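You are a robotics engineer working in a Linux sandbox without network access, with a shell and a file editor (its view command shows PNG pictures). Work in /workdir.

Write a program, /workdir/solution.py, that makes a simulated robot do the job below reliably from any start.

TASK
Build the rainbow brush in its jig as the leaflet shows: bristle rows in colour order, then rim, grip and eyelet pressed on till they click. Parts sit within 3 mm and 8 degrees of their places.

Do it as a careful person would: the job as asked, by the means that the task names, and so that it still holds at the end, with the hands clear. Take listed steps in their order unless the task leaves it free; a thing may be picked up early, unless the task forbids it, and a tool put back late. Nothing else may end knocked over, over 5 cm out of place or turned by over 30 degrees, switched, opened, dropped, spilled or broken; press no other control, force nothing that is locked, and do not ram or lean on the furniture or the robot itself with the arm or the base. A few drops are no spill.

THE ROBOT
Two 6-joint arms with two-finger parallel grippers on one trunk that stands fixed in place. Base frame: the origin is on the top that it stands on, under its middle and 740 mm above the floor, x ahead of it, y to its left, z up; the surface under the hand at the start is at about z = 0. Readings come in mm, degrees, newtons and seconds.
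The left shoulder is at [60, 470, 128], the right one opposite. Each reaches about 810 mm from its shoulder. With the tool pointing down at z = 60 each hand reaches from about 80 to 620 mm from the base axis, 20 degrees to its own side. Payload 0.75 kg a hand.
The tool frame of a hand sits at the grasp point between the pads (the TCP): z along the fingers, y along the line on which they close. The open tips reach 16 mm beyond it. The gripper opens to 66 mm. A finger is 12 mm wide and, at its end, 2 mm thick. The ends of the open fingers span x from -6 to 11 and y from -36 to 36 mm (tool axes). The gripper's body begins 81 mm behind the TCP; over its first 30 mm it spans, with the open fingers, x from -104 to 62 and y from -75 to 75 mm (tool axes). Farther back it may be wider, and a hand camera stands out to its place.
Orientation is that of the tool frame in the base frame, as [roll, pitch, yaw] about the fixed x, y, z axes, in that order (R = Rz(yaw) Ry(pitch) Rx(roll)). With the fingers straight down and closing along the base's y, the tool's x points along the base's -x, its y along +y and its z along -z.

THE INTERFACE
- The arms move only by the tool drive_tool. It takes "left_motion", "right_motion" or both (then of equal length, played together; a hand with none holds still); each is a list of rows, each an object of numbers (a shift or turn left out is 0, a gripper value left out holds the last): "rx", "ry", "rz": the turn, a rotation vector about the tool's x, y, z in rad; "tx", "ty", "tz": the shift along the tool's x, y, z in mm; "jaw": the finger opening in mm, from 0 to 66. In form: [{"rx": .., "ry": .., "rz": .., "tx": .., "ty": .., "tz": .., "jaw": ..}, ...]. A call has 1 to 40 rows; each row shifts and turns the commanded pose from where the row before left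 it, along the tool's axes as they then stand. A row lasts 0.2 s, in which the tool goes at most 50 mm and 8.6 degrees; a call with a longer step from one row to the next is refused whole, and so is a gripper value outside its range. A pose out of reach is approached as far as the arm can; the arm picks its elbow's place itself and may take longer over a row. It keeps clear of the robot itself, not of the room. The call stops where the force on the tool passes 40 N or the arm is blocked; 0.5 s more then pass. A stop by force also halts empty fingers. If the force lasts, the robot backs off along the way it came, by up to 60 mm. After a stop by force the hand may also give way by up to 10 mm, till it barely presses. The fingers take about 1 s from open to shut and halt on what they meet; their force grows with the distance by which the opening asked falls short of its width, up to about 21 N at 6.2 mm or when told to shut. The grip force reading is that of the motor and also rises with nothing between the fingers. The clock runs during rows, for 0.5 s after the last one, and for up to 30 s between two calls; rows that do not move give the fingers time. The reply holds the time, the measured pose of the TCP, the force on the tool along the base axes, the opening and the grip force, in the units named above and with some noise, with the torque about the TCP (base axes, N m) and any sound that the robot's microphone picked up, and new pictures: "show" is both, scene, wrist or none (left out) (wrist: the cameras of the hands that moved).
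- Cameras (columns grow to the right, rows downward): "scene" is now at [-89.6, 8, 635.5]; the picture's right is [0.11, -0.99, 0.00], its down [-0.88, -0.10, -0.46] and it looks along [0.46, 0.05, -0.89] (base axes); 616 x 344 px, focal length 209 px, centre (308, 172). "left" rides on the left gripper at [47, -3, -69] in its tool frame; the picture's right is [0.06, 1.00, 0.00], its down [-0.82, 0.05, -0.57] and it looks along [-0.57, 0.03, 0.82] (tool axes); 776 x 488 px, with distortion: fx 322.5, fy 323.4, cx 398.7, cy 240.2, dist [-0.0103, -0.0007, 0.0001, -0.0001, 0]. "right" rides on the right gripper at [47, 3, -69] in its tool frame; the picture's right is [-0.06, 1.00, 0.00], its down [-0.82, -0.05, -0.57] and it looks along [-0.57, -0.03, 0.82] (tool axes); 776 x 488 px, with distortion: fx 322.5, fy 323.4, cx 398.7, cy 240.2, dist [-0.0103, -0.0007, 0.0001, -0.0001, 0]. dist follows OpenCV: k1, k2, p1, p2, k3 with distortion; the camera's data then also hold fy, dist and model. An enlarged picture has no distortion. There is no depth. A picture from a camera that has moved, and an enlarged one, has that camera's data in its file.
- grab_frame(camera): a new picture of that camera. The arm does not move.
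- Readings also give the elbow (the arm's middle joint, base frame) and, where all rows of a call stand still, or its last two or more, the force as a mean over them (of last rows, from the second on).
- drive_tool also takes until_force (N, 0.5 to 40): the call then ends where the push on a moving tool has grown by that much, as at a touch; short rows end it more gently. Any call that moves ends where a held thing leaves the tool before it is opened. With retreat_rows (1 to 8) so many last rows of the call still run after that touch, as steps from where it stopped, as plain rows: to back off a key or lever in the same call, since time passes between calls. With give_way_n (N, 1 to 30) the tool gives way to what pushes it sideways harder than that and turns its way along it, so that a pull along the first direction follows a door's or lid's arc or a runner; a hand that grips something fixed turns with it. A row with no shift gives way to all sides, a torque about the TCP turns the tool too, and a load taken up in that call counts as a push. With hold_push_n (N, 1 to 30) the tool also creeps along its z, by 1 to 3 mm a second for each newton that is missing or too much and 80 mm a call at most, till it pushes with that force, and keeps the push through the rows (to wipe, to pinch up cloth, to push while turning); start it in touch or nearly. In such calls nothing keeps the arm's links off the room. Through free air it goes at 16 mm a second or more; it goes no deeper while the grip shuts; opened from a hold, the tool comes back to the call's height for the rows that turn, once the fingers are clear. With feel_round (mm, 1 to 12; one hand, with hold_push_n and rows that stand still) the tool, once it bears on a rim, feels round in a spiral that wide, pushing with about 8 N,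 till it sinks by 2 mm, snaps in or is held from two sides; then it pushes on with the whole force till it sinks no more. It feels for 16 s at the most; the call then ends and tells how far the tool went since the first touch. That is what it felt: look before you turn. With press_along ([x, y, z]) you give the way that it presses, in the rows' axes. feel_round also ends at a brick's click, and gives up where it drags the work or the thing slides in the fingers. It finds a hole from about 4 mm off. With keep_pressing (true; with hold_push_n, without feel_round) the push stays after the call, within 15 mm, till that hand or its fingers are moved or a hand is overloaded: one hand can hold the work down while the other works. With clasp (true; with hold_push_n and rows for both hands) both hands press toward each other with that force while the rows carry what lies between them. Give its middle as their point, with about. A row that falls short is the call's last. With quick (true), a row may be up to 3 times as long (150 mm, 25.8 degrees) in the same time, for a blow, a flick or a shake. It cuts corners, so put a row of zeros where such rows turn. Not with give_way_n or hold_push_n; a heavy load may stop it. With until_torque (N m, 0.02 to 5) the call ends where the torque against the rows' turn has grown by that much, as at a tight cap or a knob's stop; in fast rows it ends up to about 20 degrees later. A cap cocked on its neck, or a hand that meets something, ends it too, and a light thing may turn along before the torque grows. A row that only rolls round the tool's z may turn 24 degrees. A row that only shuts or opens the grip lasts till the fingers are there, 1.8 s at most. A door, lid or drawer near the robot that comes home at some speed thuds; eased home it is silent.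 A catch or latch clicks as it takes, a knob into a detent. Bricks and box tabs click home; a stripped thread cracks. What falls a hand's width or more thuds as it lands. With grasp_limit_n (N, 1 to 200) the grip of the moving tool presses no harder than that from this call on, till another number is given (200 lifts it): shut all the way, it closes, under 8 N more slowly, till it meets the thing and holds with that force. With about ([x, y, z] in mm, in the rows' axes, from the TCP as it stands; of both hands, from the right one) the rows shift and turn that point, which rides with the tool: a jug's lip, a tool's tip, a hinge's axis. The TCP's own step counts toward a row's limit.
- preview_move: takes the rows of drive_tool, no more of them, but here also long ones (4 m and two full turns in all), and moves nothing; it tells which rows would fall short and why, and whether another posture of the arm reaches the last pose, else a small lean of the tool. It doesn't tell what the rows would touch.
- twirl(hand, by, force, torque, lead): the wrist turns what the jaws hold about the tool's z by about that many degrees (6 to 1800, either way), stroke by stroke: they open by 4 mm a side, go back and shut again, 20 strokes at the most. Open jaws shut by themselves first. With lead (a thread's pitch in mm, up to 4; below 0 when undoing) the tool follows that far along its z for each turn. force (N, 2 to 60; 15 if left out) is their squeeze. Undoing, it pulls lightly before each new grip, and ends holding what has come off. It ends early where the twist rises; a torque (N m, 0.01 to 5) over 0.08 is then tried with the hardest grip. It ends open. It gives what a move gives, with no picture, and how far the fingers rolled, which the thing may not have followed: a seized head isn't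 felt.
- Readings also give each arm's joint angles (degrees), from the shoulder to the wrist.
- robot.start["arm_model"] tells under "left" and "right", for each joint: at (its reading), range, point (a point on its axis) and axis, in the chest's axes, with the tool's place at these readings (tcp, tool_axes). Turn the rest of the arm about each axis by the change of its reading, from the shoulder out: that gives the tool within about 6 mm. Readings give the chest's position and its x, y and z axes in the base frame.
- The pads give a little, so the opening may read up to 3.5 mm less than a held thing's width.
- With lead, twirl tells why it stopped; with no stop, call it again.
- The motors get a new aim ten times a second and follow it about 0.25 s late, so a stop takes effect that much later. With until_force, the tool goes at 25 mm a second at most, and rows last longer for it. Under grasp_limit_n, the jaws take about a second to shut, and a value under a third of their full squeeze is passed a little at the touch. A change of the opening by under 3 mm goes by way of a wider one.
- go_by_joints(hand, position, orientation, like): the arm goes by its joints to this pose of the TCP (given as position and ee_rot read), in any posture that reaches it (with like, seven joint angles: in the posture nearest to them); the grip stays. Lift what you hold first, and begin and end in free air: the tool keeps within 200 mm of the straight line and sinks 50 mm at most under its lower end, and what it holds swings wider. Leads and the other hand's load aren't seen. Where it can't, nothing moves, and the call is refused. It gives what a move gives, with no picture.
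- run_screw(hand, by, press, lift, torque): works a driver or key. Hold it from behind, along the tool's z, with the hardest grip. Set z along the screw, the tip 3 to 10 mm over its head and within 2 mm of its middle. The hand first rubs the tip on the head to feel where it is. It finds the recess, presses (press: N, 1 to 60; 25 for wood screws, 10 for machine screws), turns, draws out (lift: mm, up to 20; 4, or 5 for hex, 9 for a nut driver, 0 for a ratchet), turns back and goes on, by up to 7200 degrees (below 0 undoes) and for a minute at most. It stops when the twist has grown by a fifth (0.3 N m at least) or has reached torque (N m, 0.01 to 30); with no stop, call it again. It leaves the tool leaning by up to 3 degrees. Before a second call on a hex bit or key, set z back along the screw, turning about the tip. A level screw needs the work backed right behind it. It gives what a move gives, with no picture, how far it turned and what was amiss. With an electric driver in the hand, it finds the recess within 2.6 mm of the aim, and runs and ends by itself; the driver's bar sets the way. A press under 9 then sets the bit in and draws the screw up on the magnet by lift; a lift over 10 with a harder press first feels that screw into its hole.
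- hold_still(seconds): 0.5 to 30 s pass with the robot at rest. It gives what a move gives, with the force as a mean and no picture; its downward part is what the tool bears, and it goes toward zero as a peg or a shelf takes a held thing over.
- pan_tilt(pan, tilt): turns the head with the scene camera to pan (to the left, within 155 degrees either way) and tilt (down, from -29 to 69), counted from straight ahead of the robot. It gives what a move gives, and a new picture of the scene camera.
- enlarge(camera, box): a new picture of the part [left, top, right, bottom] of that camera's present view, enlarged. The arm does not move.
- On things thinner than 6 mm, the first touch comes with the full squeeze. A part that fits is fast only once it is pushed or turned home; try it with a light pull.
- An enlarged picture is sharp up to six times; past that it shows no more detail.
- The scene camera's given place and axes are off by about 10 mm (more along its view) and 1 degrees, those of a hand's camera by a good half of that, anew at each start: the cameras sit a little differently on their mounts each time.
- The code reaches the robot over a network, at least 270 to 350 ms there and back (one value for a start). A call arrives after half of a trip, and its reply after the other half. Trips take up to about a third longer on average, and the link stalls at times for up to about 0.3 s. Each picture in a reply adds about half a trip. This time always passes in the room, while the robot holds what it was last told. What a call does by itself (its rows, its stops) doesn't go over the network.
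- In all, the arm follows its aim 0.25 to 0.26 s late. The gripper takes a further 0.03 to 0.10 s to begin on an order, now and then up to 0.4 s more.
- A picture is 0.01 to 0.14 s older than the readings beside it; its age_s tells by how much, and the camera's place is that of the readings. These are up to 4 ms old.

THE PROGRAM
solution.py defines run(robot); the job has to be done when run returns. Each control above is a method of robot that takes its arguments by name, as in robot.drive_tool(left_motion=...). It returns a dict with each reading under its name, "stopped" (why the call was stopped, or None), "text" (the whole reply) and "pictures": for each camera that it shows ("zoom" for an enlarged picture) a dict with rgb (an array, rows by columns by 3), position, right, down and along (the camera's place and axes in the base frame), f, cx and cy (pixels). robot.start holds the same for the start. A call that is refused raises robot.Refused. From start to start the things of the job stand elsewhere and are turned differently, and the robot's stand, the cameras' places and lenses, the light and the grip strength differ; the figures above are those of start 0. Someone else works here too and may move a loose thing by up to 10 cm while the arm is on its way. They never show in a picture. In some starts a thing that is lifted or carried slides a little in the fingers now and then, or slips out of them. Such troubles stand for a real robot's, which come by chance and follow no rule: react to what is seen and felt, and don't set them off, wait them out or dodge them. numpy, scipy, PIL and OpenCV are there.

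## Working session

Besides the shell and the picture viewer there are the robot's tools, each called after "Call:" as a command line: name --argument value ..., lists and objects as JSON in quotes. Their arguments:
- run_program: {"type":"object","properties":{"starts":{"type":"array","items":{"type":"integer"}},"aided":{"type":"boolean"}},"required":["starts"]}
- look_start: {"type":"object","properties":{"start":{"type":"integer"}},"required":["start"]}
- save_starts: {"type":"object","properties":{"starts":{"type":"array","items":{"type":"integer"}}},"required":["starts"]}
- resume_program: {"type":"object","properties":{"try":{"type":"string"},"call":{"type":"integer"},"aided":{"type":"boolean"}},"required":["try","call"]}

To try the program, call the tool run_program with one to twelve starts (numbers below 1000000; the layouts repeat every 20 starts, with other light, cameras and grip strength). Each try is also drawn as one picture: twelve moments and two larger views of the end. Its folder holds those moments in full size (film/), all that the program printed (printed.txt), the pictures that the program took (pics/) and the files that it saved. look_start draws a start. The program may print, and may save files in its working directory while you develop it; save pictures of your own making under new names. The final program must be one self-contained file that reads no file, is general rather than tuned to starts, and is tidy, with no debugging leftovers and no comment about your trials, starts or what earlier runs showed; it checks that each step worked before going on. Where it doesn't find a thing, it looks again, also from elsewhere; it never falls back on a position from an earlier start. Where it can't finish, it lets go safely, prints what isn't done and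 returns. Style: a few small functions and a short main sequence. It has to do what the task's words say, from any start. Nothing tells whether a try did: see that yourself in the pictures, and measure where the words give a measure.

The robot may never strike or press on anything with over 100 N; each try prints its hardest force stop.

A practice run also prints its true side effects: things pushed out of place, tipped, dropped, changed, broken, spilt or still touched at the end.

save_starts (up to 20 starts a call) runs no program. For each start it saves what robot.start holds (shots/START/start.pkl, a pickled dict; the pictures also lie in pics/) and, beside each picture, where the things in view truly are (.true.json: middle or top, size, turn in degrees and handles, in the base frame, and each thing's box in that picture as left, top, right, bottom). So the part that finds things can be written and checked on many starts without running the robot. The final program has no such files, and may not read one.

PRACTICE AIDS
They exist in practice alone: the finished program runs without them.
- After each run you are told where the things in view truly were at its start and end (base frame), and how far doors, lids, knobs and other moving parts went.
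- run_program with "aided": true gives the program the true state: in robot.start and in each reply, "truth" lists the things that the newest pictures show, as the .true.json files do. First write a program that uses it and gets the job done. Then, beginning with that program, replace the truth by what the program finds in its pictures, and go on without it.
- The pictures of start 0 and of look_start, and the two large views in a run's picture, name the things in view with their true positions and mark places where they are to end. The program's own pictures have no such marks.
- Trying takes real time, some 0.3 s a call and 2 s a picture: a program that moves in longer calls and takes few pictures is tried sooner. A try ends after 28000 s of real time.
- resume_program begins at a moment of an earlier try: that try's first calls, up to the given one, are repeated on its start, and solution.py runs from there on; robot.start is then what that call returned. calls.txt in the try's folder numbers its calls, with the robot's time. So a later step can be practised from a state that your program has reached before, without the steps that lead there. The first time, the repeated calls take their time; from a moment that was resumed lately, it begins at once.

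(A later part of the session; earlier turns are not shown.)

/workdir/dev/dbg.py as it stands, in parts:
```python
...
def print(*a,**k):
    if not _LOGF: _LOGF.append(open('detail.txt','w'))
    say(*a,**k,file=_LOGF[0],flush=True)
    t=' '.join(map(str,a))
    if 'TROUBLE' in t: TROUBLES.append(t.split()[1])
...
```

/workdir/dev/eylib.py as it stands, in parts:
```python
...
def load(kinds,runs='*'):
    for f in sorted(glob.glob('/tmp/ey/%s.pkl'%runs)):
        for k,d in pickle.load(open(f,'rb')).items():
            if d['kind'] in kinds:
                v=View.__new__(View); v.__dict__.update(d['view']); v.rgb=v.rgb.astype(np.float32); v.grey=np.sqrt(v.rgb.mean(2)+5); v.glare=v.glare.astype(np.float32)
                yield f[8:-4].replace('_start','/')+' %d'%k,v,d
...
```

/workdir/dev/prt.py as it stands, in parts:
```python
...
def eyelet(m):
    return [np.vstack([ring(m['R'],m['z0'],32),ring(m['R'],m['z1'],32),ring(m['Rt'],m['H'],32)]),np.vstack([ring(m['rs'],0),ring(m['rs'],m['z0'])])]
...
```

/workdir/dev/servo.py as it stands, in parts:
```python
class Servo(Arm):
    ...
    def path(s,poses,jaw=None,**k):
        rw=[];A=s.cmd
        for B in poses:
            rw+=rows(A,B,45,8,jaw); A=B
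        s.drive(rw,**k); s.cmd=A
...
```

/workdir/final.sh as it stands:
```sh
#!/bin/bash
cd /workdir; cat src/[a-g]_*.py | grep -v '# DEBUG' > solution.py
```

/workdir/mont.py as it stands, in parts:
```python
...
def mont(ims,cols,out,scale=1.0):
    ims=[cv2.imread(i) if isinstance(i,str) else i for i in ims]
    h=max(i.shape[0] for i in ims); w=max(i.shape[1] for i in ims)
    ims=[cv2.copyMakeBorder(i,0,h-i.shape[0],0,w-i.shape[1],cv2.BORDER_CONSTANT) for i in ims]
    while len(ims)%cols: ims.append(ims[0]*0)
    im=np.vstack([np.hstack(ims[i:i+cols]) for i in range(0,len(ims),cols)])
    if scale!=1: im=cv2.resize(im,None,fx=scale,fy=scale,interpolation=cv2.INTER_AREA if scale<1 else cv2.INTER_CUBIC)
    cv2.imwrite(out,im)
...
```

View /workdir/runs/056_start205/film.png

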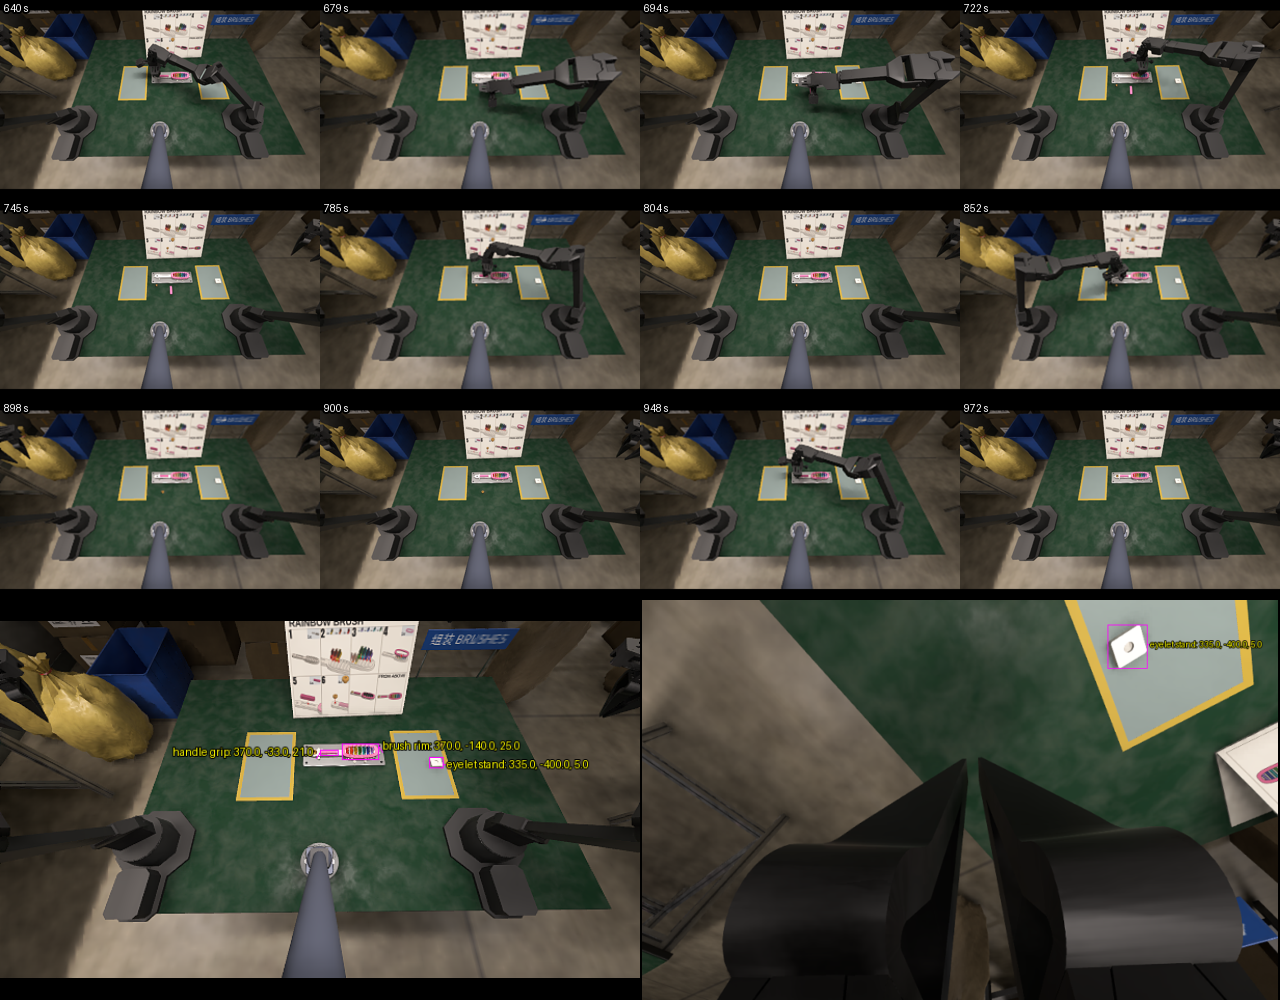

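```bash
cd /workdir; rm -rf old/src_056; cp -r src old/src_056; ./final.sh; python3 -c "import solution"; wc solution.py; grep -v '# DEBUG' src/c_vision.py; head -5 solution.py
```

```text
 1571 10330 77070 solution.py

# ------------------------------------------------------------------ fitting shapes to pictures

MAP = np.array([[4, 0, -100], [0, 4, -700], [0, 0, 1]])     # from the cells of a map to the table
TILTS = [(0, 0, 0)] + [axis * angle for axis in np.eye(3)[:2] for angle in (-26, -13, 13, 26)]


class View:
    """An enlarged picture. Poses of things in it are given in the frame of its camera."""

    def __init__(self, picture, balance=1.0):
        rgb = cv2.GaussianBlur(picture["rgb"].astype(np.float32), (0, 0), 0.7)
        self.rgb = rgb * (1 + np.float32(balance - 1) * np.clip((250 - rgb.max(2, keepdims=True)) / 60, 0, 1))
        self.grey = np.sqrt(self.rgb.mean(2) + 5)
        self.f, self.centre = picture["f"], np.array([picture["cx"], picture["cy"]]) - 0.5
        axes = Rotation.from_matrix(np.array([picture[k] for k in ("right", "down", "along")]).T)
        self.camera = pose(picture["position"], axes.as_rotvec(degrees=True))
        self.hidden = np.zeros(self.grey.shape, np.uint8)
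        self.glare = self.tape = np.zeros_like(self.grey)

    def project(self, X):
        return X[..., :2] / np.maximum(X[..., 2:], 5) * self.f + self.centre

    def ray(self, uv):
        return np.append((uv - self.centre) / self.f, 1)

    def normals(self, T, points, directions):
        X = apply(T, points)
        uv = self.project(X)
        t = self.project(X + 0.01 * directions @ T[:3, :3].T) - uv
        return uv, t[:, ::-1] * (-1, 1) / (norm(t, axis=1, keepdims=True) + 1e-12)

    def sees(self, uv):
        inside = np.all((uv > 4) & (uv < np.array(self.grey.shape[::-1]) - 5), axis=1)
        return inside & (pixel(self.hidden, uv) == 0)

    def hulls(self, T, solids):
        for solid in solids:
            uv = np.clip(self.project(apply(T, solid)), -9e3, 9e3).astype(np.float32)
            order = cv2.convexHull(uv, returnPoints=False).ravel()
            yield solid[order], uv[order]

    def mask(self, T, solids):
        mask = np.zeros(self.grey.shape, np.uint8)
        for _, uv in self.hulls(T, solids):
            cv2.fillConvexPoly(mask, np.rint(uv * 16).astype(np.int32), 1, cv2.LINE_8, 4)
        return mask

    def hide(self, T, solids, margin=4):
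        self.hidden |= grown(self.mask(T, solids), margin)

    def disc(self, diameter):
        """A disc as large as one of this diameter on the table."""
        size = int(diameter * self.f / self.camera[2, 3] / 2) * 2 + 1
        return cv2.getStructuringElement(cv2.MORPH_ELLIPSE if size < 20 else cv2.MORPH_RECT, (size, size))

    def without(self, things, margin):
        """A copy in which these things, each a pose in the room and its solids, hide what is behind them."""
        rest = copy.copy(self)
        rest.hidden = self.hidden.copy()
        for T, solids in things:
            rest.hide(inv(self.camera) @ T, solids, margin)
        return rest

    def around(self, point, radius):
        """The piece of the picture around a point."""
        X, piece = apply(inv(self.camera), point), copy.copy(self)
        low, high = (np.maximum(self.project(X) + side * radius * self.f / X[2], 0).astype(int) for side in (-1, 1))
        piece.centre = self.centre - low
        piece.rgb, piece.grey, piece.hidden, piece.glare, piece.tape = (
            image[low[1]:high[1], low[0]:high[0]] for image in (self.rgb, self.grey, self.hidden, self.glare, self.tape))
        return piece

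    def silhouette(self, T, solids, step=4):
        """Points of the solids that lie on their common outline, with the outline's directions."""
        points, directions = [], []
        for corners, uv in self.hulls(T, solids):
            along = np.r_[0, np.cumsum(norm(np.roll(uv, -1, 0) - uv, axis=1))]
            s = np.arange(step / 2, min(along[-1], 5e3), step)
            k = np.searchsorted(along, s, "right") - 1
            side = np.roll(corners, -1, 0)[k] - corners[k]
            points.append(corners[k] + side * ((s - along[k]) / np.diff(along)[k])[:, None])
            directions.append(-side)
        points, directions, mask = np.vstack(points), np.vstack(directions), self.mask(T, solids)
        uv, n = self.normals(T, points, directions)
        outer = (pixel(mask, uv + 1.6 * n) == 0) & (pixel(mask, uv + 3.5 * n) == 0)
        return points[outer], directions[outer]


def pixel(image, uv):
    u, v = np.rint(uv).astype(int).T
    return image[np.clip(v, 0, image.shape[0] - 1), np.clip(u, 0, image.shape[1] - 1)]


def grown(mask, margin):
    return cv2.dilate(mask, cv2.getStructuringElement(cv2.MORPH_ELLIPSE, (2 * margin + 1,) * 2))


def profiles(image, uv, n, reach):
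    """The image along each normal, from inside to outside."""
    steps = np.arange(-reach, reach + 1)[None, :, None]
    lines = [((uv + k * n[:, ::-1] * (-1, 1))[:, None] + steps * n[:, None]).astype(np.float32) for k in (-1.2, 0, 1.2)]
    return np.mean([cv2.remap(image, line, None, cv2.INTER_LINEAR, borderMode=cv2.BORDER_REPLICATE) for line in lines], 0)


def strongest(steps):
    """For each profile of steps, the place and height of its best peak, near ones preferred."""
    a, b, c = steps[:, :-2], steps[:, 1:-1], steps[:, 2:]
    s = np.arange(b.shape[1]) - b.shape[1] // 2
    score = np.where((b >= a) & (b >= c), np.sqrt(np.maximum(b, 0)), 0) * np.exp(-0.8 * (s / s[-1]) ** 2)
    k = np.arange(len(b)), score.argmax(1)
    offset = s[k[1]] + np.clip((a[k] - c[k]) / np.minimum(2 * (a[k] - 2 * b[k] + c[k]), -1e-6), -0.5, 0.5)
    return offset, np.where(score[k] > 0, b[k], 0)


def grey_steps(view, signs):
    def measure(uv, n, reach):
        p = profiles(view.grey, uv, n, reach + 2)
        steps = p[:, 2:] - p[:, :-2]
        offset, height = strongest(np.where(signs[:, None] == 0, abs(steps), steps * signs[:, None]))
        return offset, np.clip((height - 0.08) / 0.25, 0, 1)
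    return measure


def any_steps(view):
    image = np.sqrt(view.rgb + 5)

    def measure(uv, n, reach):
        p = profiles(image, uv, n, reach + 2)
        offset, height = strongest(norm(p[:, 2:] - p[:, :-2], axis=2))
        return offset, np.clip((height - 0.12) / 0.4, 0, 1)
    return measure


def colour_steps(view, likeness):
    image = np.dstack([view.rgb, likeness])

    def measure(uv, n, reach):
        p = profiles(image, uv, n, reach + 4)
        gate = (0.1 + p[:, :-6, 3]) * (1 - 0.7 * p[:, 6:, 3])
        steps = norm(p[:, 4:-2, :3] - p[:, 2:-4, :3], axis=2)
        offset, height = strongest(steps * cv2.blur(gate, (5, 1)))
        return offset, np.clip((height - 1.5) / 5, 0, 1)
    return measure


def refine(view, T, edges, measure, spread, reaches, expected=None):
    """Moves the pose T till its edges lie on those of the picture.

    spread tells how far each of its six coordinates may be from the expected pose.
    Gives the pose, and the share of the visible edges that the picture confirms."""
    expected, stiffness, share = T if expected is None else expected, 1 / np.square(spread), 0
    for reach in reaches:
        points, directions = edges(T)
        if len(points) < 12:
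            return T, 0
        uv, n = view.normals(T, points, directions)
        offset, weight = measure(uv, n, reach)
        goal, seen, scale = uv + offset[:, None] * n, view.sees(uv), max(1, reach / 3)
        for _ in range(4):
            X = apply(T, points)
            miss = ((goal - view.project(X)) * n).sum(1)
            pull = (view.f / X[:, 2:] * np.c_[n, -(n * X[:, :2]).sum(1) / X[:, 2]]) @ T[:3, :3]
            J = np.c_[pull, np.radians(np.cross(points, pull))]
            w = 0.2 * weight * seen / (scale + miss ** 2 / scale) ** 2
            back = inv(T) @ expected
            x = np.linalg.solve(J.T @ (J * w[:, None]) + np.diag(stiffness),
                                J.T @ (w * miss) + stiffness * np.r_[back[:3, 3], turn_of(back)])
            T = T @ pose(x[:3], x[3:])
        share = (weight * seen * (abs(miss) < 1.2)).sum() / max(seen.sum(), 40)
    return T, share


def best(fits):
    return max(fits, key=lambda fit: fit[1])


def on_plane(view, T, uv, height):
    """Where the ray through a pixel meets the plane z = height of the pose T, in the frame of T."""
    eye, ray = inv(T)[:3, 3], view.ray(uv) @ T[:3, :3]
    return eye + ray * (height - eye[2]) / ray[2]


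def shifted(view, T, anchor, shift):
    """The pose, slid in its own xy plane so that the anchor point moves by some pixels."""
    return T @ pose(on_plane(view, T, view.project(apply(T, anchor)) + shift, anchor[2]) - anchor)


def search_edges(view, guesses, edges, signs, reach):
    """The guess, shifted by up to reach pixels, whose edges meet the most brightness steps."""
    small = cv2.resize(cv2.GaussianBlur(view.grey, (0, 0), 2), None, fx=1 / 3, fy=1 / 3, interpolation=cv2.INTER_AREA)
    gu, gv = (np.pad(cv2.Sobel(small, -1, k, 1 - k) / 8, reach) for k in (1, 0))
    shifts, found = np.arange(-reach // 3, reach // 3 + 1), []
    for T in guesses:
        points, directions = edges(T)
        uv, n = view.normals(T, points, directions)
        seen = view.sees(uv)
        if seen.sum() < 12:
            continue
        u, v = (np.rint((uv[seen] - 1) / 3).astype(int) + reach).T
        at = v[:, None, None] + shifts[:, None], u[:, None, None] + shifts
        sign = np.broadcast_to(signs, seen.shape)[seen, None, None]
        step = gu[at] * n[seen, 0, None, None] + gv[at] * n[seen, 1, None, None]
        _, score, _, peak = cv2.minMaxLoc(np.clip(np.where(sign == 0, abs(step), step * sign), -0.3, 0.3).sum(0))
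        found.append((score, shifted(view, T, points[seen].mean(0), 3 * shifts[list(peak)])))
    return max(found, key=lambda f: f[0])[1] if found else guesses[0]


def search_region(view, likeness, guesses, solids, reach):
    """The guesses, each shifted by up to reach pixels to match a patch of colour; the best first."""
    def half(image):
        return np.pad(cv2.resize(image.astype(np.float32), None, fx=0.5, fy=0.5, interpolation=cv2.INTER_AREA), reach + 4)

    votes, r, found = half((3 * likeness - 1) * (1 - view.hidden)), reach // 2, []
    for T in guesses:
        mask = half(view.mask(T, solids))
        around = grown(mask, 2)
        x, y, w, h = cv2.boundingRect((around > 0).astype(np.uint8))
        if w:
            template = (1.4 * mask - 0.4 * around)[y:y + h, x:x + w]
            scores = cv2.matchTemplate(votes[y - r:y + h + r, x - r:x + w + r], template, cv2.TM_CCORR)
            _, score, _, peak = cv2.minMaxLoc(scores)
            found.append((score, shifted(view, T, np.vstack(solids).mean(0), 2 * (np.array(peak) - r))))
    return [T for _, T in sorted(found, key=lambda f: -f[0])]


def fit_jig(view, T, reach, spread):
    points, directions, signs = JIG_EDGES
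    if reach:
        guesses = [pose((0, 0, dz)) @ T @ flat(0, 0, yaw) for yaw in (-6, -3, 0, 3, 6) for dz in (-12, -6, 0, 6, 12)]
        T = search_edges(view, guesses, lambda _: (points, directions), signs, reach)
    return refine(view, T, lambda _: (points, directions), grey_steps(view, signs), spread, (12, 9, 6, 4, 3, 3))


def white_balance(view, T):
    """The gains that make the jig at the pose T look grey."""
    rgb = view.rgb[(view.mask(T, [JIG_BLOCK]) > view.hidden) & (view.rgb.max(2) < 245) & (view.rgb.min(2) > 70)]
    grey = np.median(rgb / rgb.mean(1, keepdims=True), 0) if len(rgb) > 200 else np.ones(3)
    return 1 / grey


def fit_fingers(view, T, opening):
    def edges(T):
        points, directions = view.silhouette(T, finger_solids(opening, 50), 3)
        return points[points[:, 2] > -30], directions[points[:, 2] > -30]

    guesses = [search_edges(view, [pose((0, 0, dz)) @ T], edges, 1, 120) for dz in range(-20, 21, 4)]
    return best(refine(view, guess, edges, grey_steps(view, np.ones(1)), (9, 9, 9, 0.5, 0.5, 0.5), (12, 9, 6, 4, 3, 3))
                for guess in guesses)


def likeness(view, part):
    """How much each pixel has the colour of the part, from 0 to 1; less than that on the tape."""
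    hue, saturation, _ = cv2.split(cv2.cvtColor(view.rgb / 255, cv2.COLOR_RGB2HSV))
    off = abs((hue - part.hue + 180) % 360 - 180)
    like = np.clip(2 - off / part.hue_range, 0, 1) * np.clip((saturation - part.saturation) / 0.12, 0, 1)
    like = np.where(view.tape * part.yellow, np.float32(-0.1), like)
    return np.maximum(like, view.glare) if part.topple or part.size[2] < 20 else like


def mark_glare(view, jig):
    """Small pale spots beside the jig: the lamps shining in the top of a part, whatever its colour."""
    value = view.rgb.max(2)
    ground = cv2.morphologyEx(value, cv2.MORPH_OPEN, view.disc(22))
    view.glare = np.clip((value - 1.1 * ground - 10) / 20, 0, 1) * np.clip((view.rgb.min(2) - 140) / 30, 0, 1)
    view.glare *= 1 - grown(view.mask(inv(view.camera) @ jig, [JIG_BLOCK, BRUSH_BLOCK]), 2)


def mark_tape(view):
    """The yellow tape on the table. Unlike the yellow parts it has no fine detail."""
    yellow = (np.maximum(likeness(view, ROWS[2]), likeness(view, EYELET)) > 0.2).astype(np.uint8)
    rgb = np.clip(view.rgb, 0, 255).astype(np.uint8)
    fine = cv2.absdiff(rgb, cv2.medianBlur(rgb, max(5, len(view.disc(5))))).max(2) * yellow
    detail = cv2.blur(fine.astype(np.float32), view.disc(7).shape) > 8
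    view.tape = grown(yellow, 2) > cv2.dilate(detail.astype(np.uint8), view.disc(10))


def patches(view, part):
    """Patches of the part's colour: how badly the size of each agrees with it, and where it lies on the table."""
    mask = ((likeness(view, part) > 0.5) & (view.hidden == 0)).astype(np.uint8)
    mask = cv2.morphologyEx(cv2.morphologyEx(mask, cv2.MORPH_CLOSE, view.disc(5)), cv2.MORPH_OPEN, view.disc(3))
    _, _, stats, centres = cv2.connectedComponentsWithStats(mask)
    found = []
    for area, centre in zip(stats[1:, 4], centres[1:]):
        point = on_plane(view, inv(view.camera), centre, 11) * (1, 1, 0)
        if area > 12 and (view.camera[:3, :3] @ view.ray(centre))[2] < -0.2 and on_table(point):
            share = area / max(1, view.mask(inv(view.camera) @ pose(point), part.solids).sum())
            if 0.15 < share < 4:
                found.append((abs(np.log(share)), point))
    return sorted(found, key=lambda f: f[0])


def fit_standing(view, part, point, reach=22):
    """The pose of a part that stands within some millimetres of a point on the table, and the share confirmed."""
    view = view.around(point, part.size.max() / 2 + reach + 25)
    guesses = [inv(view.camera) @ flat(*point[:2], yaw, point[2]) for yaw in range(0, 360 // len(part.turns), 10)]
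    T, share = part.fit(view, guesses, int(reach * view.f / guesses[0][2, 3]), (9, 9, 3, 0.5, 2 if part.topple else 0.5, 9))
    place = level(view.camera @ T)
    return place, share - 0.03 * max(0, abs(place[2, 3] - point[2]) - 4)


def fit_askew(view, part, point):
    """The same for a part that has fallen onto something, and lies higher than the table or aslant."""
    view = view.around(point, part.size.max() / 2 + 70)
    guesses = [inv(view.camera) @ flat(*point[:2], yaw, z) @ pose(turn=tilt)
               for z in (8, 22, 38) for tilt in TILTS for yaw in range(0, 360 // len(part.turns), 12)]
    T, share = part.fit(view, guesses, int(40 * view.f / guesses[0][2, 3]), (9,) * 6)
    return view.camera @ T, share


def on_table(point):
    return -150 < point[0] < 700 and abs(point[1]) < 580 and norm(point) > 55


def from_above(view, image):
    """The picture laid out on the table, in the cells of MAP."""
    lens = np.array([[view.f, 0, view.centre[0]], [0, view.f, view.centre[1]], [0, 0, 1]])
    return cv2.warpPerspective(image, inv(lens @ inv(view.camera)[:3, [0, 1, 3]] @ MAP), (300, 350))


def find_pale(view, plan, yaws):
    """Where in front of the robot a pale figure lies. plan(x, y) tells where it is pale (1) and the ground dark (-1)."""
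    top = from_above(view, np.sqrt(view.rgb.min(2)))
    x, y, found = *np.meshgrid(*[np.arange(-240, 241, 4)] * 2), []
    for yaw in yaws:
        c, s = np.cos(np.radians(yaw)), np.sin(np.radians(yaw))
        figure = plan(c * x + s * y, c * y - s * x)
        kernel = (figure > 0) / (figure > 0).sum() - (figure < 0) / (figure < 0).sum()
        _, score, _, (u, v) = cv2.minMaxLoc(cv2.filter2D(top, -1, kernel)[100:250, 45:230])
        found.append((flat(*(MAP @ (u + 45, v + 100, 1))[:2], yaw), score))
    return best(found)[0]


def clutter(view):
    """The cells of MAP in or near which there is anything but bare table or mat."""
    steps = cv2.morphologyEx(np.log(view.rgb + 90), cv2.MORPH_GRADIENT, np.ones((3, 3)))
    return grown((from_above(view, steps.max(2)) > 0.125).astype(np.uint8), 3)
import copy
from collections import Counter
from itertools import islice, product

import cv2
```

```bash
cd /workdir; python3 - <<'E'
s=open('src/a_geom.py').read()
s='''"""Builds the rainbow brush in its jig: seven bristle rows, then rim, grip and eyelet.

The head's camera finds the jig and the parts. Each arm measures its own errors against the jig, takes a part
under its hand camera, and tilts it into its seat. A part out of the fitting arm's reach is passed over the table.
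"""
'''+s
open('src/a_geom.py','w').write(s)
E
./final.sh; python3 -c "import solution"; cp solution.py old/final_057.py
```

```text
(no output)
```

Call:
run_program --starts '[300,301,302,303,304,305,306,307,308,309,310,311]'

```text
start 300: the program ran to its end; ended at 1082 s after 646 calls; force stops 0; side effects: none; picture: runs/057_start300/film.png
truly, at the start (base frame, mm): red bristle row middle [241.0, 36.0, 14.0], turned 180.0 degrees; orange bristle row middle [238.0, -242.0, 14.0], turned 178.0 degrees; yellow bristle row middle [276.0, 296.0, 14.0], turned 49.0 degrees; green bristle row middle [453.0, -212.0, 14.0], turned -57.0 degrees; teal bristle row middle [271.0, -27.0, 14.0], turned 146.0 degrees; blue bristle row middle [484.0, -405.0, 14.0], turned 165.0 degrees; purple bristle row middle [336.0, 206.0, 14.0], turned -51.0 degrees; brush rim middle [134.0, -335.0, 5.0], turned 134.0 degrees; handle grip middle [493.0, 150.0, 6.0], turned -155.0 degrees; hanging eyelet middle [341.0, -295.0, 7.0], turned 63.0 degrees; brush body middle [370.0, -86.0, 16.0], turned -90.0 degrees; leaflet middle [616.0, -133.0, 133.0], turned -96.0 degrees; eyelet stand middle [335.0, -400.0, 5.0], turned -90.0 degrees
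truly, at the end (base frame, mm): orange bristle row middle [370.0, -112.0, 29.0], turned -90.0 degrees; yellow bristle row middle [370.0, -126.0, 29.0], turned 90.0 degrees; green bristle row middle [370.0, -140.0, 29.0], turned 90.0 degrees; teal bristle row middle [370.0, -154.0, 29.0], turned 90.0 degrees; blue bristle row middle [370.0, -168.0, 29.0], turned -90.0 degrees; purple bristle row middle [370.0, -182.0, 29.0], turned -90.0 degrees; brush rim middle [370.0, -140.0, 25.0], turned -89.0 degrees; handle grip middle [370.0, -33.0, 21.0], turned 90.0 degrees; hanging eyelet middle [370.0, 15.0, 20.0], turned -77.0 degrees; eyelet stand middle [335.0, -400.0, 5.0], turned -90.0 degrees
Trying the hanging eyelet again: the hanging eyelet is not where it was
The brush is built.

start 301: the program ran to its end; ended at 942 s after 567 calls; force stops 0; side effects: none; picture: runs/057_start301/film.png
truly, at the start (base frame, mm): red bristle row middle [142.0, -16.0, 14.0], turned -159.0 degrees; orange bristle row middle [278.0, -386.0, 14.0], turned 141.0 degrees; yellow bristle row middle [433.0, 186.0, 14.0], turned -65.0 degrees; green bristle row middle [545.0, -475.0, 14.0], turned 103.0 degrees; teal bristle row middle [494.0, 190.0, 14.0], turned 161.0 degrees; blue bristle row middle [418.0, -352.0, 14.0], turned -70.0 degrees; purple bristle row middle [515.0, -24.0, 14.0], turned 62.0 degrees; brush rim middle [224.0, -104.0, 5.0], turned 94.0 degrees; handle grip middle [190.0, 115.0, 6.0], turned -13.0 degrees; hanging eyelet middle [456.0, -161.0, 7.0], turned -96.0 degrees; brush body middle [370.0, -86.0, 16.0], turned -90.0 degrees; leaflet middle [663.0, 29.0, 133.0], turned -91.0 degrees; eyelet stand middle [335.0,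 -400.0, 5.0], turned -90.0 degrees
truly, at the end (base frame, mm): orange bristle row middle [369.0, -113.0, 29.0], turned -90.0 degrees; yellow bristle row middle [369.0, -127.0, 29.0], turned -90.0 degrees; green bristle row middle [370.0, -141.0, 29.0], turned -90.0 degrees; teal bristle row middle [369.0, -155.0, 29.0], turned -90.0 degrees; blue bristle row middle [370.0, -169.0, 29.0], turned 90.0 degrees; purple bristle row middle [369.0, -183.0, 29.0], turned 90.0 degrees; brush rim middle [369.0, -141.0, 25.0], turned 90.0 degrees; handle grip middle [370.0, -34.0, 21.0], turned -90.0 degrees; hanging eyelet middle [370.0, 14.0, 20.0], turned 155.0 degrees; eyelet stand middle [335.0, -400.0, 5.0], turned -90.0 degrees
Trying the hanging eyelet again: the hanging eyelet is not home
The brush is built.

start 302: the program ran to its end; ended at 990 s after 556 calls; force stops 0; side effects: none; picture: runs/057_start302/film.png
truly, at the start (base frame, mm): orange bristle row middle [516.0, -261.0, 14.0], turned -26.0 degrees; yellow bristle row middle [397.0, 382.0, 14.0], turned 68.0 degrees; green bristle row middle [392.0, -120.0, 14.0], turned 45.0 degrees; teal bristle row middle [103.0, 19.0, 14.0], turned 2.0 degrees; blue bristle row middle [435.0, -31.0, 14.0], turned 75.0 degrees; purple bristle row middle [246.0, 452.0, 14.0], turned 47.0 degrees; brush rim middle [255.0, -153.0, 5.0], turned 174.0 degrees; handle grip middle [374.0, 184.0, 6.0], turned -29.0 degrees; hanging eyelet middle [281.0, -233.0, 7.0], turned -31.0 degrees; eyelet stand middle [285.0, -300.0, 5.0], turned -90.0 degrees
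truly, at the end (base frame, mm): yellow bristle row middle [319.0, -26.0, 29.0], turned 90.0 degrees; green bristle row middle [319.0, -40.0, 29.0], turned 90.0 degrees; blue bristle row middle [319.0, -68.0, 29.0], turned 90.0 degrees; purple bristle row middle [319.0, -82.0, 29.0], turned 90.0 degrees; brush rim middle [319.0, -40.0, 25.0], turned -90.0 degrees; handle grip middle [320.0, 67.0, 21.0], turned -90.0 degrees; hanging eyelet middle [320.0, 115.0, 20.0], turned -17.0 degrees; eyelet stand middle [285.0, -300.0, 5.0], turned -90.0 degrees
Trying the hanging eyelet again: the hanging eyelet is not where it was
The brush is built.

start 303: the program ran to its end; ended at 751 s after 460 calls; force stops 0; side effects: none; picture: runs/057_start303/film.png
truly, at the start (base frame, mm): red bristle row middle [40.0, 189.0, 14.0], turned 69.0 degrees; orange bristle row middle [416.0, -116.0, 14.0], turned 124.0 degrees; yellow bristle row middle [164.0, 29.0, 14.0], turned -40.0 degrees; green bristle row middle [69.0, -103.0, 14.0], turned -125.0 degrees; teal bristle row middle [412.0, -55.0, 14.0], turned -118.0 degrees; blue bristle row middle [203.0, -117.0, 14.0], turned -58.0 degrees; purple bristle row middle [371.0, 165.0, 14.0], turned -154.0 degrees; brush rim middle [218.0, -216.0, 5.0], turned 2.0 degrees; handle grip middle [114.0, 185.0, 6.0], turned -31.0 degrees; hanging eyelet middle [85.0, -57.0, 7.0], turned 177.0 degrees; brush body middle [320.0, -36.0, 16.0], turned -90.0 degrees; leaflet middle [597.0, -47.0, 133.0], turned -93.0 degrees; eyelet stand middle [285.0, -350.0, 5.0], turned -90.0 degrees
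truly, at the end (base frame, mm): orange bristle row middle [320.0, -63.0, 29.0], turned 90.0 degrees; green bristle row middle [319.0, -91.0, 29.0], turned -90.0 degrees; teal bristle row middle [319.0, -104.0, 29.0], turned -90.0 degrees; purple bristle row middle [319.0, -133.0, 29.0], turned 90.0 degrees; brush rim middle [319.0, -91.0, 25.0], turned 90.0 degrees; handle grip middle [319.0, 16.0, 21.0], turned -90.0 degrees; hanging eyelet middle [320.0, 64.0, 20.0], turned 174.0 degrees; eyelet stand middle [285.0, -350.0, 5.0], turned -90.0 degrees
The brush is built.

start 304: the program ran to its end; ended at 865 s after 542 calls; force stops 0; side effects: none; picture: runs/057_start304/film.png
truly, at the start (base frame, mm): red bristle row middle [288.0, 299.0, 14.0], turned -21.0 degrees; orange bristle row middle [296.0, -283.0, 14.0], turned 52.0 degrees; yellow bristle row middle [151.0, -57.0, 14.0], turned -23.0 degrees; green bristle row middle [290.0, -62.0, 14.0], turned -123.0 degrees; teal bristle row middle [499.0, 235.0, 14.0], turned 169.0 degrees; blue bristle row middle [204.0, -324.0, 14.0], turned -50.0 degrees; purple bristle row middle [325.0, 239.0, 14.0], turned 114.0 degrees; brush rim middle [172.0, -165.0, 5.0], turned 133.0 degrees; handle grip middle [441.0, 106.0, 6.0], turned -98.0 degrees; hanging eyelet middle [523.0, -80.0, 7.0], turned 100.0 degrees; brush body middle [370.0, -86.0, 16.0], turned -90.0 degrees; leaflet middle [661.0, -33.0, 133.0], turned -89.0 degrees; eyelet stand middle [335.0, -400.0, 5.0], turned -90.0 degrees
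truly, at the end (base frame, mm): red bristle row middle [369.0, -98.0, 29.0], turned -90.0 degrees; yellow bristle row middle [369.0, -126.0, 29.0], turned -90.0 degrees; green bristle row middle [369.0, -140.0, 29.0], turned -90.0 degrees; teal bristle row middle [369.0, -154.0, 29.0], turned -90.0 degrees; blue bristle row middle [369.0, -168.0, 29.0], turned -90.0 degrees; purple bristle row middle [369.0, -182.0, 29.0], turned 89.0 degrees; brush rim middle [369.0, -140.0, 25.0], turned 90.0 degrees; handle grip middle [369.0, -33.0, 21.0], turned -90.0 degrees; hanging eyelet middle [370.0, 15.0, 20.0], turned -134.0 degrees; eyelet stand middle [335.0, -400.0, 5.0], turned -90.0 degrees
The brush is built.

start 305: the program ran to its end; ended at 744 s after 493 calls; force stops 0; side effects: none; picture: runs/057_start305/film.png
truly, at the start (base frame, mm): red bristle row middle [246.0, 74.0, 14.0], turned 142.0 degrees; orange bristle row middle [457.0, -320.0, 14.0], turned 119.0 degrees; yellow bristle row middle [405.0, 282.0, 14.0], turned -127.0 degrees; green bristle row middle [447.0, -240.0, 14.0], turned 16.0 degrees; teal bristle row middle [256.0, 122.0, 14.0], turned 83.0 degrees; blue bristle row middle [410.0, -357.0, 14.0], turned 153.0 degrees; purple bristle row middle [322.0, 68.0, 14.0], turned -134.0 degrees; brush rim middle [393.0, -497.0, 5.0], turned -2.0 degrees; handle grip middle [194.0, -38.0, 6.0], turned 113.0 degrees; hanging eyelet middle [193.0, -216.0, 7.0], turned -32.0 degrees; brush body middle [370.0, -86.0, 16.0], turned -90.0 degrees; leaflet middle [651.0, -111.0, 133.0], turned -88.0 degrees; eyelet stand middle [335.0, -400.0, 5.0], turned -90.0 degrees
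truly, at the end (base frame, mm): orange bristle row middle [369.0, -112.0, 29.0], turned -90.0 degrees; yellow bristle row middle [369.0, -126.0, 29.0], turned 90.0 degrees; green bristle row middle [369.0, -140.0, 29.0], turned 90.0 degrees; teal bristle row middle [369.0, -154.0, 29.0], turned 90.0 degrees; blue bristle row middle [369.0, -168.0, 29.0], turned -90.0 degrees; purple bristle row middle [369.0, -182.0, 29.0], turned -90.0 degrees; brush rim middle [369.0, -140.0, 25.0], turned 89.0 degrees; handle grip middle [370.0, -33.0, 21.0], turned 91.0 degrees; hanging eyelet middle [370.0, 15.0, 20.0], turned -6.0 degrees; eyelet stand middle [335.0, -400.0, 5.0], turned -90.0 degrees
Trying the handle grip again: the handle grip is not where it was
The brush is built.

start 306: the program ran to its end; ended at 881 s after 559 calls; force stops 0; side effects: none; picture: runs/057_start306/film.png
truly, at the start (base frame, mm): red bristle row middle [311.0, 169.0, 14.0], turned -149.0 degrees; orange bristle row middle [453.0, -25.0, 14.0], turned 110.0 degrees; yellow bristle row middle [205.0, 114.0, 14.0], turned 162.0 degrees; green bristle row middle [470.0, -202.0, 14.0], turned -120.0 degrees; teal bristle row middle [228.0, 46.0, 14.0], turned -115.0 degrees; purple bristle row middle [408.0, 201.0, 14.0], turned 133.0 degrees; brush rim middle [259.0, -176.0, 5.0], turned -97.0 degrees; handle grip middle [408.0, 105.0, 6.0], turned 68.0 degrees; hanging eyelet middle [393.0, -323.0, 7.0], turned -96.0 degrees; brush body middle [370.0, -86.0, 16.0], turned -90.0 degrees; leaflet middle [651.0, -15.0, 133.0], turned -90.0 degrees; eyelet stand middle [335.0, -400.0, 5.0], turned -90.0 degrees
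truly, at the end (base frame, mm): red bristle row middle [370.0, -98.0, 29.0], turned 89.0 degrees; orange bristle row middle [370.0, -112.0, 29.0], turned 89.0 degrees; yellow bristle row middle [370.0, -126.0, 29.0], turned -91.0 degrees; green bristle row middle [369.0, -140.0, 29.0], turned -91.0 degrees; teal bristle row middle [369.0, -154.0, 29.0], turned -90.0 degrees; blue bristle row middle [369.0, -168.0, 29.0], turned -90.0 degrees; purple bristle row middle [369.0, -182.0, 29.0], turned 89.0 degrees; brush rim middle [369.0, -140.0, 25.0], turned -91.0 degrees; handle grip middle [370.0, -33.0, 21.0], turned 90.0 degrees; hanging eyelet middle [371.0, 15.0, 20.0], turned 78.0 degrees; eyelet stand middle [335.0, -400.0, 5.0], turned -90.0 degrees
Trying the hanging eyelet again: the hanging eyelet sits too deep in the fingers
The brush is built.

start 307: the program ran to its end; ended at 718 s after 463 calls; force stops 0; side effects: none; picture: runs/057_start307/film.png
truly, at the start (base frame, mm): red bristle row middle [292.0, 227.0, 14.0], turned -140.0 degrees; orange bristle row middle [329.0, -255.0, 14.0], turned -107.0 degrees; yellow bristle row middle [52.0, 84.0, 14.0], turned 4.0 degrees; green bristle row middle [137.0, -318.0, 14.0], turned -69.0 degrees; teal bristle row middle [240.0, 135.0, 14.0], turned -167.0 degrees; blue bristle row middle [191.0, -85.0, 14.0], turned 30.0 degrees; purple bristle row middle [96.0, 24.0, 14.0], turned -4.0 degrees; brush rim middle [128.0, -218.0, 5.0], turned 100.0 degrees; handle grip middle [261.0, 27.0, 6.0], turned 92.0 degrees; brush body middle [320.0, -36.0, 16.0], turned -90.0 degrees; leaflet middle [551.0, -28.0, 133.0], turned -105.0 degrees; eyelet stand middle [285.0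, -350.0, 5.0], turned -90.0 degrees
truly, at the end (base frame, mm): red bristle row middle [320.0, -48.0, 29.0], turned 90.0 degrees; teal bristle row middle [319.0, -104.0, 29.0], turned 90.0 degrees; brush rim middle [319.0, -90.0, 25.0], turned 90.0 degrees; handle grip middle [320.0, 17.0, 21.0], turned 90.0 degrees; hanging eyelet middle [320.0, 65.0, 20.0], turned 47.0 degrees; eyelet stand middle [285.0, -350.0, 5.0], turned -90.0 degrees
The brush is built.

start 308: the program ran to its end; ended at 1012 s after 622 calls; force stops 0; side effects: none; picture: runs/057_start308/film.png
truly, at the start (base frame, mm): red bristle row middle [113.0, 80.0, 14.0], turned -52.0 degrees; orange bristle row middle [350.0, -20.0, 14.0], turned 58.0 degrees; yellow bristle row middle [498.0, 291.0, 14.0], turned 71.0 degrees; green bristle row middle [138.0, -140.0, 14.0], turned -106.0 degrees; teal bristle row middle [600.0, 223.0, 14.0], turned -172.0 degrees; blue bristle row middle [495.0, -17.0, 14.0], turned 169.0 degrees; purple bristle row middle [424.0, 117.0, 14.0], turned -97.0 degrees; brush rim middle [532.0, -462.0, 5.0], turned -153.0 degrees; handle grip middle [250.0, -88.0, 6.0], turned 54.0 degrees; hanging eyelet middle [242.0, -171.0, 7.0], turned 170.0 degrees; brush body middle [420.0, -36.0, 16.0], turned -90.0 degrees; eyelet stand middle [385.0, -350.0, 5.0], turned -90.0 degrees; leaflet middle [685.0, -40.0, 133.0], turned -95.0 degrees
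truly, at the end (base frame, mm): orange bristle row middle [421.0, -62.0, 29.0], turned 90.0 degrees; yellow bristle row middle [421.0, -76.0, 29.0], turned -90.0 degrees; green bristle row middle [421.0, -90.0, 29.0], turned -90.0 degrees; teal bristle row middle [421.0, -104.0, 29.0], turned -90.0 degrees; blue bristle row middle [421.0, -118.0, 29.0], turned -90.0 degrees; purple bristle row middle [421.0, -132.0, 29.0], turned 90.0 degrees; brush rim middle [421.0, -90.0, 25.0], turned -90.0 degrees; handle grip middle [420.0, 17.0, 21.0], turned 90.0 degrees; hanging eyelet middle [420.0, 65.0, 20.0], turned 76.0 degrees; eyelet stand middle [385.0, -350.0, 5.0], turned -90.0 degrees
Trying the brush rim again: the brush rim is not where it was
Trying the hanging eyelet again: the fingers have missed the hanging eyelet
The brush is built.

start 309: the program ran to its end; ended at 747 s after 486 calls; force stops 0; side effects: none; picture: runs/057_start309/film.png
truly, at the start (base frame, mm): red bristle row middle [154.0, -22.0, 14.0], turned 68.0 degrees; orange bristle row middle [458.0, -427.0, 14.0], turned 81.0 degrees; yellow bristle row middle [479.0, 268.0, 14.0], turned 19.0 degrees; green bristle row middle [347.0, -354.0, 14.0], turned -79.0 degrees; teal bristle row middle [303.0, -14.0, 14.0], turned -33.0 degrees; blue bristle row middle [166.0, -139.0, 14.0], turned -43.0 degrees; purple bristle row middle [269.0, 182.0, 14.0], turned -114.0 degrees; brush rim middle [249.0, -371.0, 5.0], turned -80.0 degrees; handle grip middle [448.0, 0.0, 6.0], turned -69.0 degrees; hanging eyelet middle [276.0, -278.0, 7.0], turned -158.0 degrees; brush body middle [370.0, -86.0, 16.0], turned -90.0 degrees; leaflet middle [649.0, -7.0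, 133.0], turned -90.0 degrees; eyelet stand middle [335.0, -400.0, 5.0], turned -90.0 degrees
truly, at the end (base frame, mm): orange bristle row middle [370.0, -112.0, 29.0], turned 90.0 degrees; yellow bristle row middle [370.0, -126.0, 29.0], turned -90.0 degrees; green bristle row middle [370.0, -140.0, 29.0], turned -90.0 degrees; teal bristle row middle [371.0, -154.0, 29.0], turned -90.0 degrees; blue bristle row middle [370.0, -169.0, 29.0], turned -90.0 degrees; purple bristle row middle [371.0, -182.0, 29.0], turned -90.0 degrees; brush rim middle [370.0, -140.0, 25.0], turned -90.0 degrees; handle grip middle [370.0, -33.0, 21.0], turned 90.0 degrees; hanging eyelet middle [370.0, 15.0, 20.0], turned -101.0 degrees; eyelet stand middle [335.0, -400.0, 5.0], turned -90.0 degrees
The brush is built.

start 310: the program ran to its end; ended at 789 s after 515 calls; force stops 0; side effects: none; picture: runs/057_start310/film.png
truly, at the start (base frame, mm): red bristle row middle [232.0, 150.0, 14.0], turned -25.0 degrees; orange bristle row middle [428.0, -47.0, 14.0], turned 95.0 degrees; yellow bristle row middle [244.0, 85.0, 14.0], turned -7.0 degrees; green bristle row middle [404.0, -395.0, 14.0], turned 0.0 degrees; teal bristle row middle [167.0, 30.0, 14.0], turned 65.0 degrees; blue bristle row middle [331.0, -210.0, 14.0], turned 96.0 degrees; purple bristle row middle [423.0, 38.0, 14.0], turned 16.0 degrees; brush rim middle [189.0, -114.0, 5.0], turned -128.0 degrees; handle grip middle [374.0, 297.0, 6.0], turned 29.0 degrees; hanging eyelet middle [275.0, -272.0, 7.0], turned 89.0 degrees; brush body middle [320.0, -36.0, 16.0], turned -90.0 degrees; leaflet middle [588.0, 36.0, 133.0], turned -97.0 degrees; eyelet stand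 middle [285.0, -350.0, 5.0], turned -90.0 degrees
truly, at the end (base frame, mm): orange bristle row middle [319.0, -62.0, 29.0], turned -90.0 degrees; yellow bristle row middle [319.0, -77.0, 29.0], turned 90.0 degrees; green bristle row middle [319.0, -91.0, 29.0], turned 90.0 degrees; teal bristle row middle [319.0, -104.0, 29.0], turned 89.0 degrees; blue bristle row middle [319.0, -119.0, 29.0], turned 89.0 degrees; purple bristle row middle [319.0, -133.0, 29.0], turned -90.0 degrees; brush rim middle [319.0, -91.0, 25.0], turned -90.0 degrees; handle grip middle [320.0, 16.0, 21.0], turned -90.0 degrees; hanging eyelet middle [320.0, 64.0, 20.0], turned 121.0 degrees; eyelet stand middle [285.0, -350.0, 5.0], turned -90.0 degrees
The brush is built.

start 311: the program ran to its end; ended at 877 s after 563 calls; force stops 0; side effects: none; picture: runs/057_start311/film.png
truly, at the start (base frame, mm): red bristle row middle [228.0, -142.0, 14.0], turned -4.0 degrees; orange bristle row middle [26.0, -150.0, 14.0], turned 44.0 degrees; yellow bristle row middle [247.0, 122.0, 14.0], turned 76.0 degrees; green bristle row middle [25.0, -261.0, 14.0], turned -97.0 degrees; teal bristle row middle [131.0, 218.0, 14.0], turned 160.0 degrees; blue bristle row middle [298.0, -328.0, 14.0], turned -109.0 degrees; purple bristle row middle [185.0, 85.0, 14.0], turned 143.0 degrees; brush rim middle [-60.0, -361.0, 5.0], turned 106.0 degrees; handle grip middle [249.0, 34.0, 6.0], turned -153.0 degrees; leaflet middle [450.0, -129.0, 133.0], turned -89.0 degrees; brush body middle [170.0, -86.0, 16.0], turned -90.0 degrees
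truly, at the end (base frame, mm): orange bristle row middle [169.0, -113.0, 29.0], turned 90.0 degrees; yellow bristle row middle [169.0, -127.0, 29.0], turned 90.0 degrees; green bristle row middle [169.0, -141.0, 29.0], turned -90.0 degrees; teal bristle row middle [169.0, -155.0, 29.0], turned 90.0 degrees; blue bristle row middle [169.0, -169.0, 29.0], turned -90.0 degrees; brush rim middle [169.0, -141.0, 25.0], turned 90.0 degrees; handle grip middle [169.0, -34.0, 21.0], turned -90.0 degrees; hanging eyelet middle [170.0, 14.0, 20.0], turned -73.0 degrees; eyelet stand middle [135.0, -400.0, 5.0], turned -90.0 degrees
Trying the brush rim again: the right arm was stopped in row 16 (right hand): the held thing left the tool; the commanded pose is now the measured one
The brush is built.
```

```bash
cd /workdir; ls runs/057_start300 runs/057_start300/film; ls runs/057_start300/pics | tail -8; python3 -c "
from PIL import Image
import glob
for f in sorted(glob.glob('runs/057_start300/film/*'))[-4:]:
    if f.endswith(('png','jpg')): print(f, Image.open(f).size)
"; tail -5 runs/057_start300/calls.txt | cut -c1-200; cat mont.py
```

```text
runs/057_start300:
calls.txt
film
film.png
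pics
printed.txt
solution.py

runs/057_start300/film:
00_0s.png
01_62s.png
02_116s.png
03_167s.png
04_251s.png
05_360s.png
06_503s.png
07_638s.png
08_711s.png
09_802s.png
10_921s.png
11_1082s.png
661_zoom.json
661_zoom.png
663_zoom.json
663_zoom.png
670_zoom.json
670_zoom.png
675_zoom.json
675_zoom.png
runs/057_start300/film/08_711s.png (640, 400)
runs/057_start300/film/09_802s.png (640, 400)
runs/057_start300/film/10_921s.png (640, 400)
runs/057_start300/film/11_1082s.png (640, 400)
642 1068.1 s drive_tool
643 1068.5 s preview_move
644 1069.0 s preview_move
645 1077.8 s drive_tool
646 1081.7 s drive_tool
import sys,cv2,numpy as np
def mont(ims,cols,out,scale=1.0):
    ims=[cv2.imread(i) if isinstance(i,str) else i for i in ims]
    h=max(i.shape[0] for i in ims); w=max(i.shape[1] for i in ims)
    ims=[cv2.copyMakeBorder(i,0,h-i.shape[0],0,w-i.shape[1],cv2.BORDER_CONSTANT) for i in ims]
    while len(ims)%cols: ims.append(ims[0]*0)
    im=np.vstack([np.hstack(ims[i:i+cols]) for i in range(0,len(ims),cols)])
    if scale!=1: im=cv2.resize(im,None,fx=scale,fy=scale,interpolation=cv2.INTER_AREA if scale<1 else cv2.INTER_CUBIC)
    cv2.imwrite(out,im)
if __name__=='__main__':
    mont(sys.argv[4:],int(sys.argv[2]),sys.argv[1],float(sys.argv[3]))
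```

```bash
cd /workdir; cat runs/057_start300/pics/675_zoom.json | head -c 600; cat > dev/ends.py <<'E'
# ends.py out run:x:y ... : the latest picture that shows the brush head whole
import sys,json,glob,cv2,numpy as np
sys.path.insert(0,'.')
from mont import mont
ims=[]
for a in sys.argv[2:]:
    run,x,y=a.split(':'); c=np.array([float(x),float(y),35.]); got=None
    fs=sorted(glob.glob('runs/%s/pics/*_zoom.json'%run),key=lambda f:-int(f.split('/')[-1].split('_')[0]))
    for f in fs:
        j=json.load(open(f)); j=j.get('camera',j) if isinstance(j.get('camera'),dict) else j
        R=np.array([j[k] for k in('right','down','along')]); im=cv2.imread(f[:-4]+'png')
        P=(c+np.array([[dx,dy,0] for dx in(-22,22) for dy in(-48,48)])-j['position'])@R.T
        uv=P[:,:2]/P[:,2:]*j['f']+[j['cx'],j['cy']]
        if P[:,2].min()>0 and (uv>-10).all() and (uv<np.array(im.shape[1::-1])+10).all() and (j['position'][2]<450 or j['f']>500):
            m=uv.mean(0).astype(int); r=int(np.ptp(uv,axis=0).max()*.75)
            pad=cv2.copyMakeBorder(im,r+50,r+50,r+50,r+50,0); crop=pad[m[1]+50:m[1]+2*r+50,m[0]+50:m[0]+2*r+50]
            got=cv2.resize(crop,(300,300),interpolation=cv2.INTER_CUBIC)
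            cv2.putText(got,run[-3:]+' '+f.split('/')[-1][:-10]+'/'+fs[0].split('/')[-1][:-10],(4,16),0,.55,(0,255,255),2); break
    ims.append(got if got is not None else np.zeros((300,300,3),np.uint8))
mont(ims,4,sys.argv[1])
E
python3 dev/ends.py v/ends.jpg 057_start300:370:-140 057_start301:369:-141 057_start302:319:-40 057_start303:319:-91 057_start304:369:-140 057_start305:369:-140 057_start306:369:-140 057_start307:319:-90 057_start308:421:-90 057_start309:370:-140 057_start310:319:-91 057_start311:169:-141
```

```text
{"position": [368.8, -30.9, 143.0], "right": [-0.989, 0.137, 0.056], "down": [0.1454, 0.8276, 0.5422], "along": [0.0279, 0.5443, -0.8383], "f": 430.6, "cx": 399.8, "cy": 325.6, "age_s": 0.101}
```

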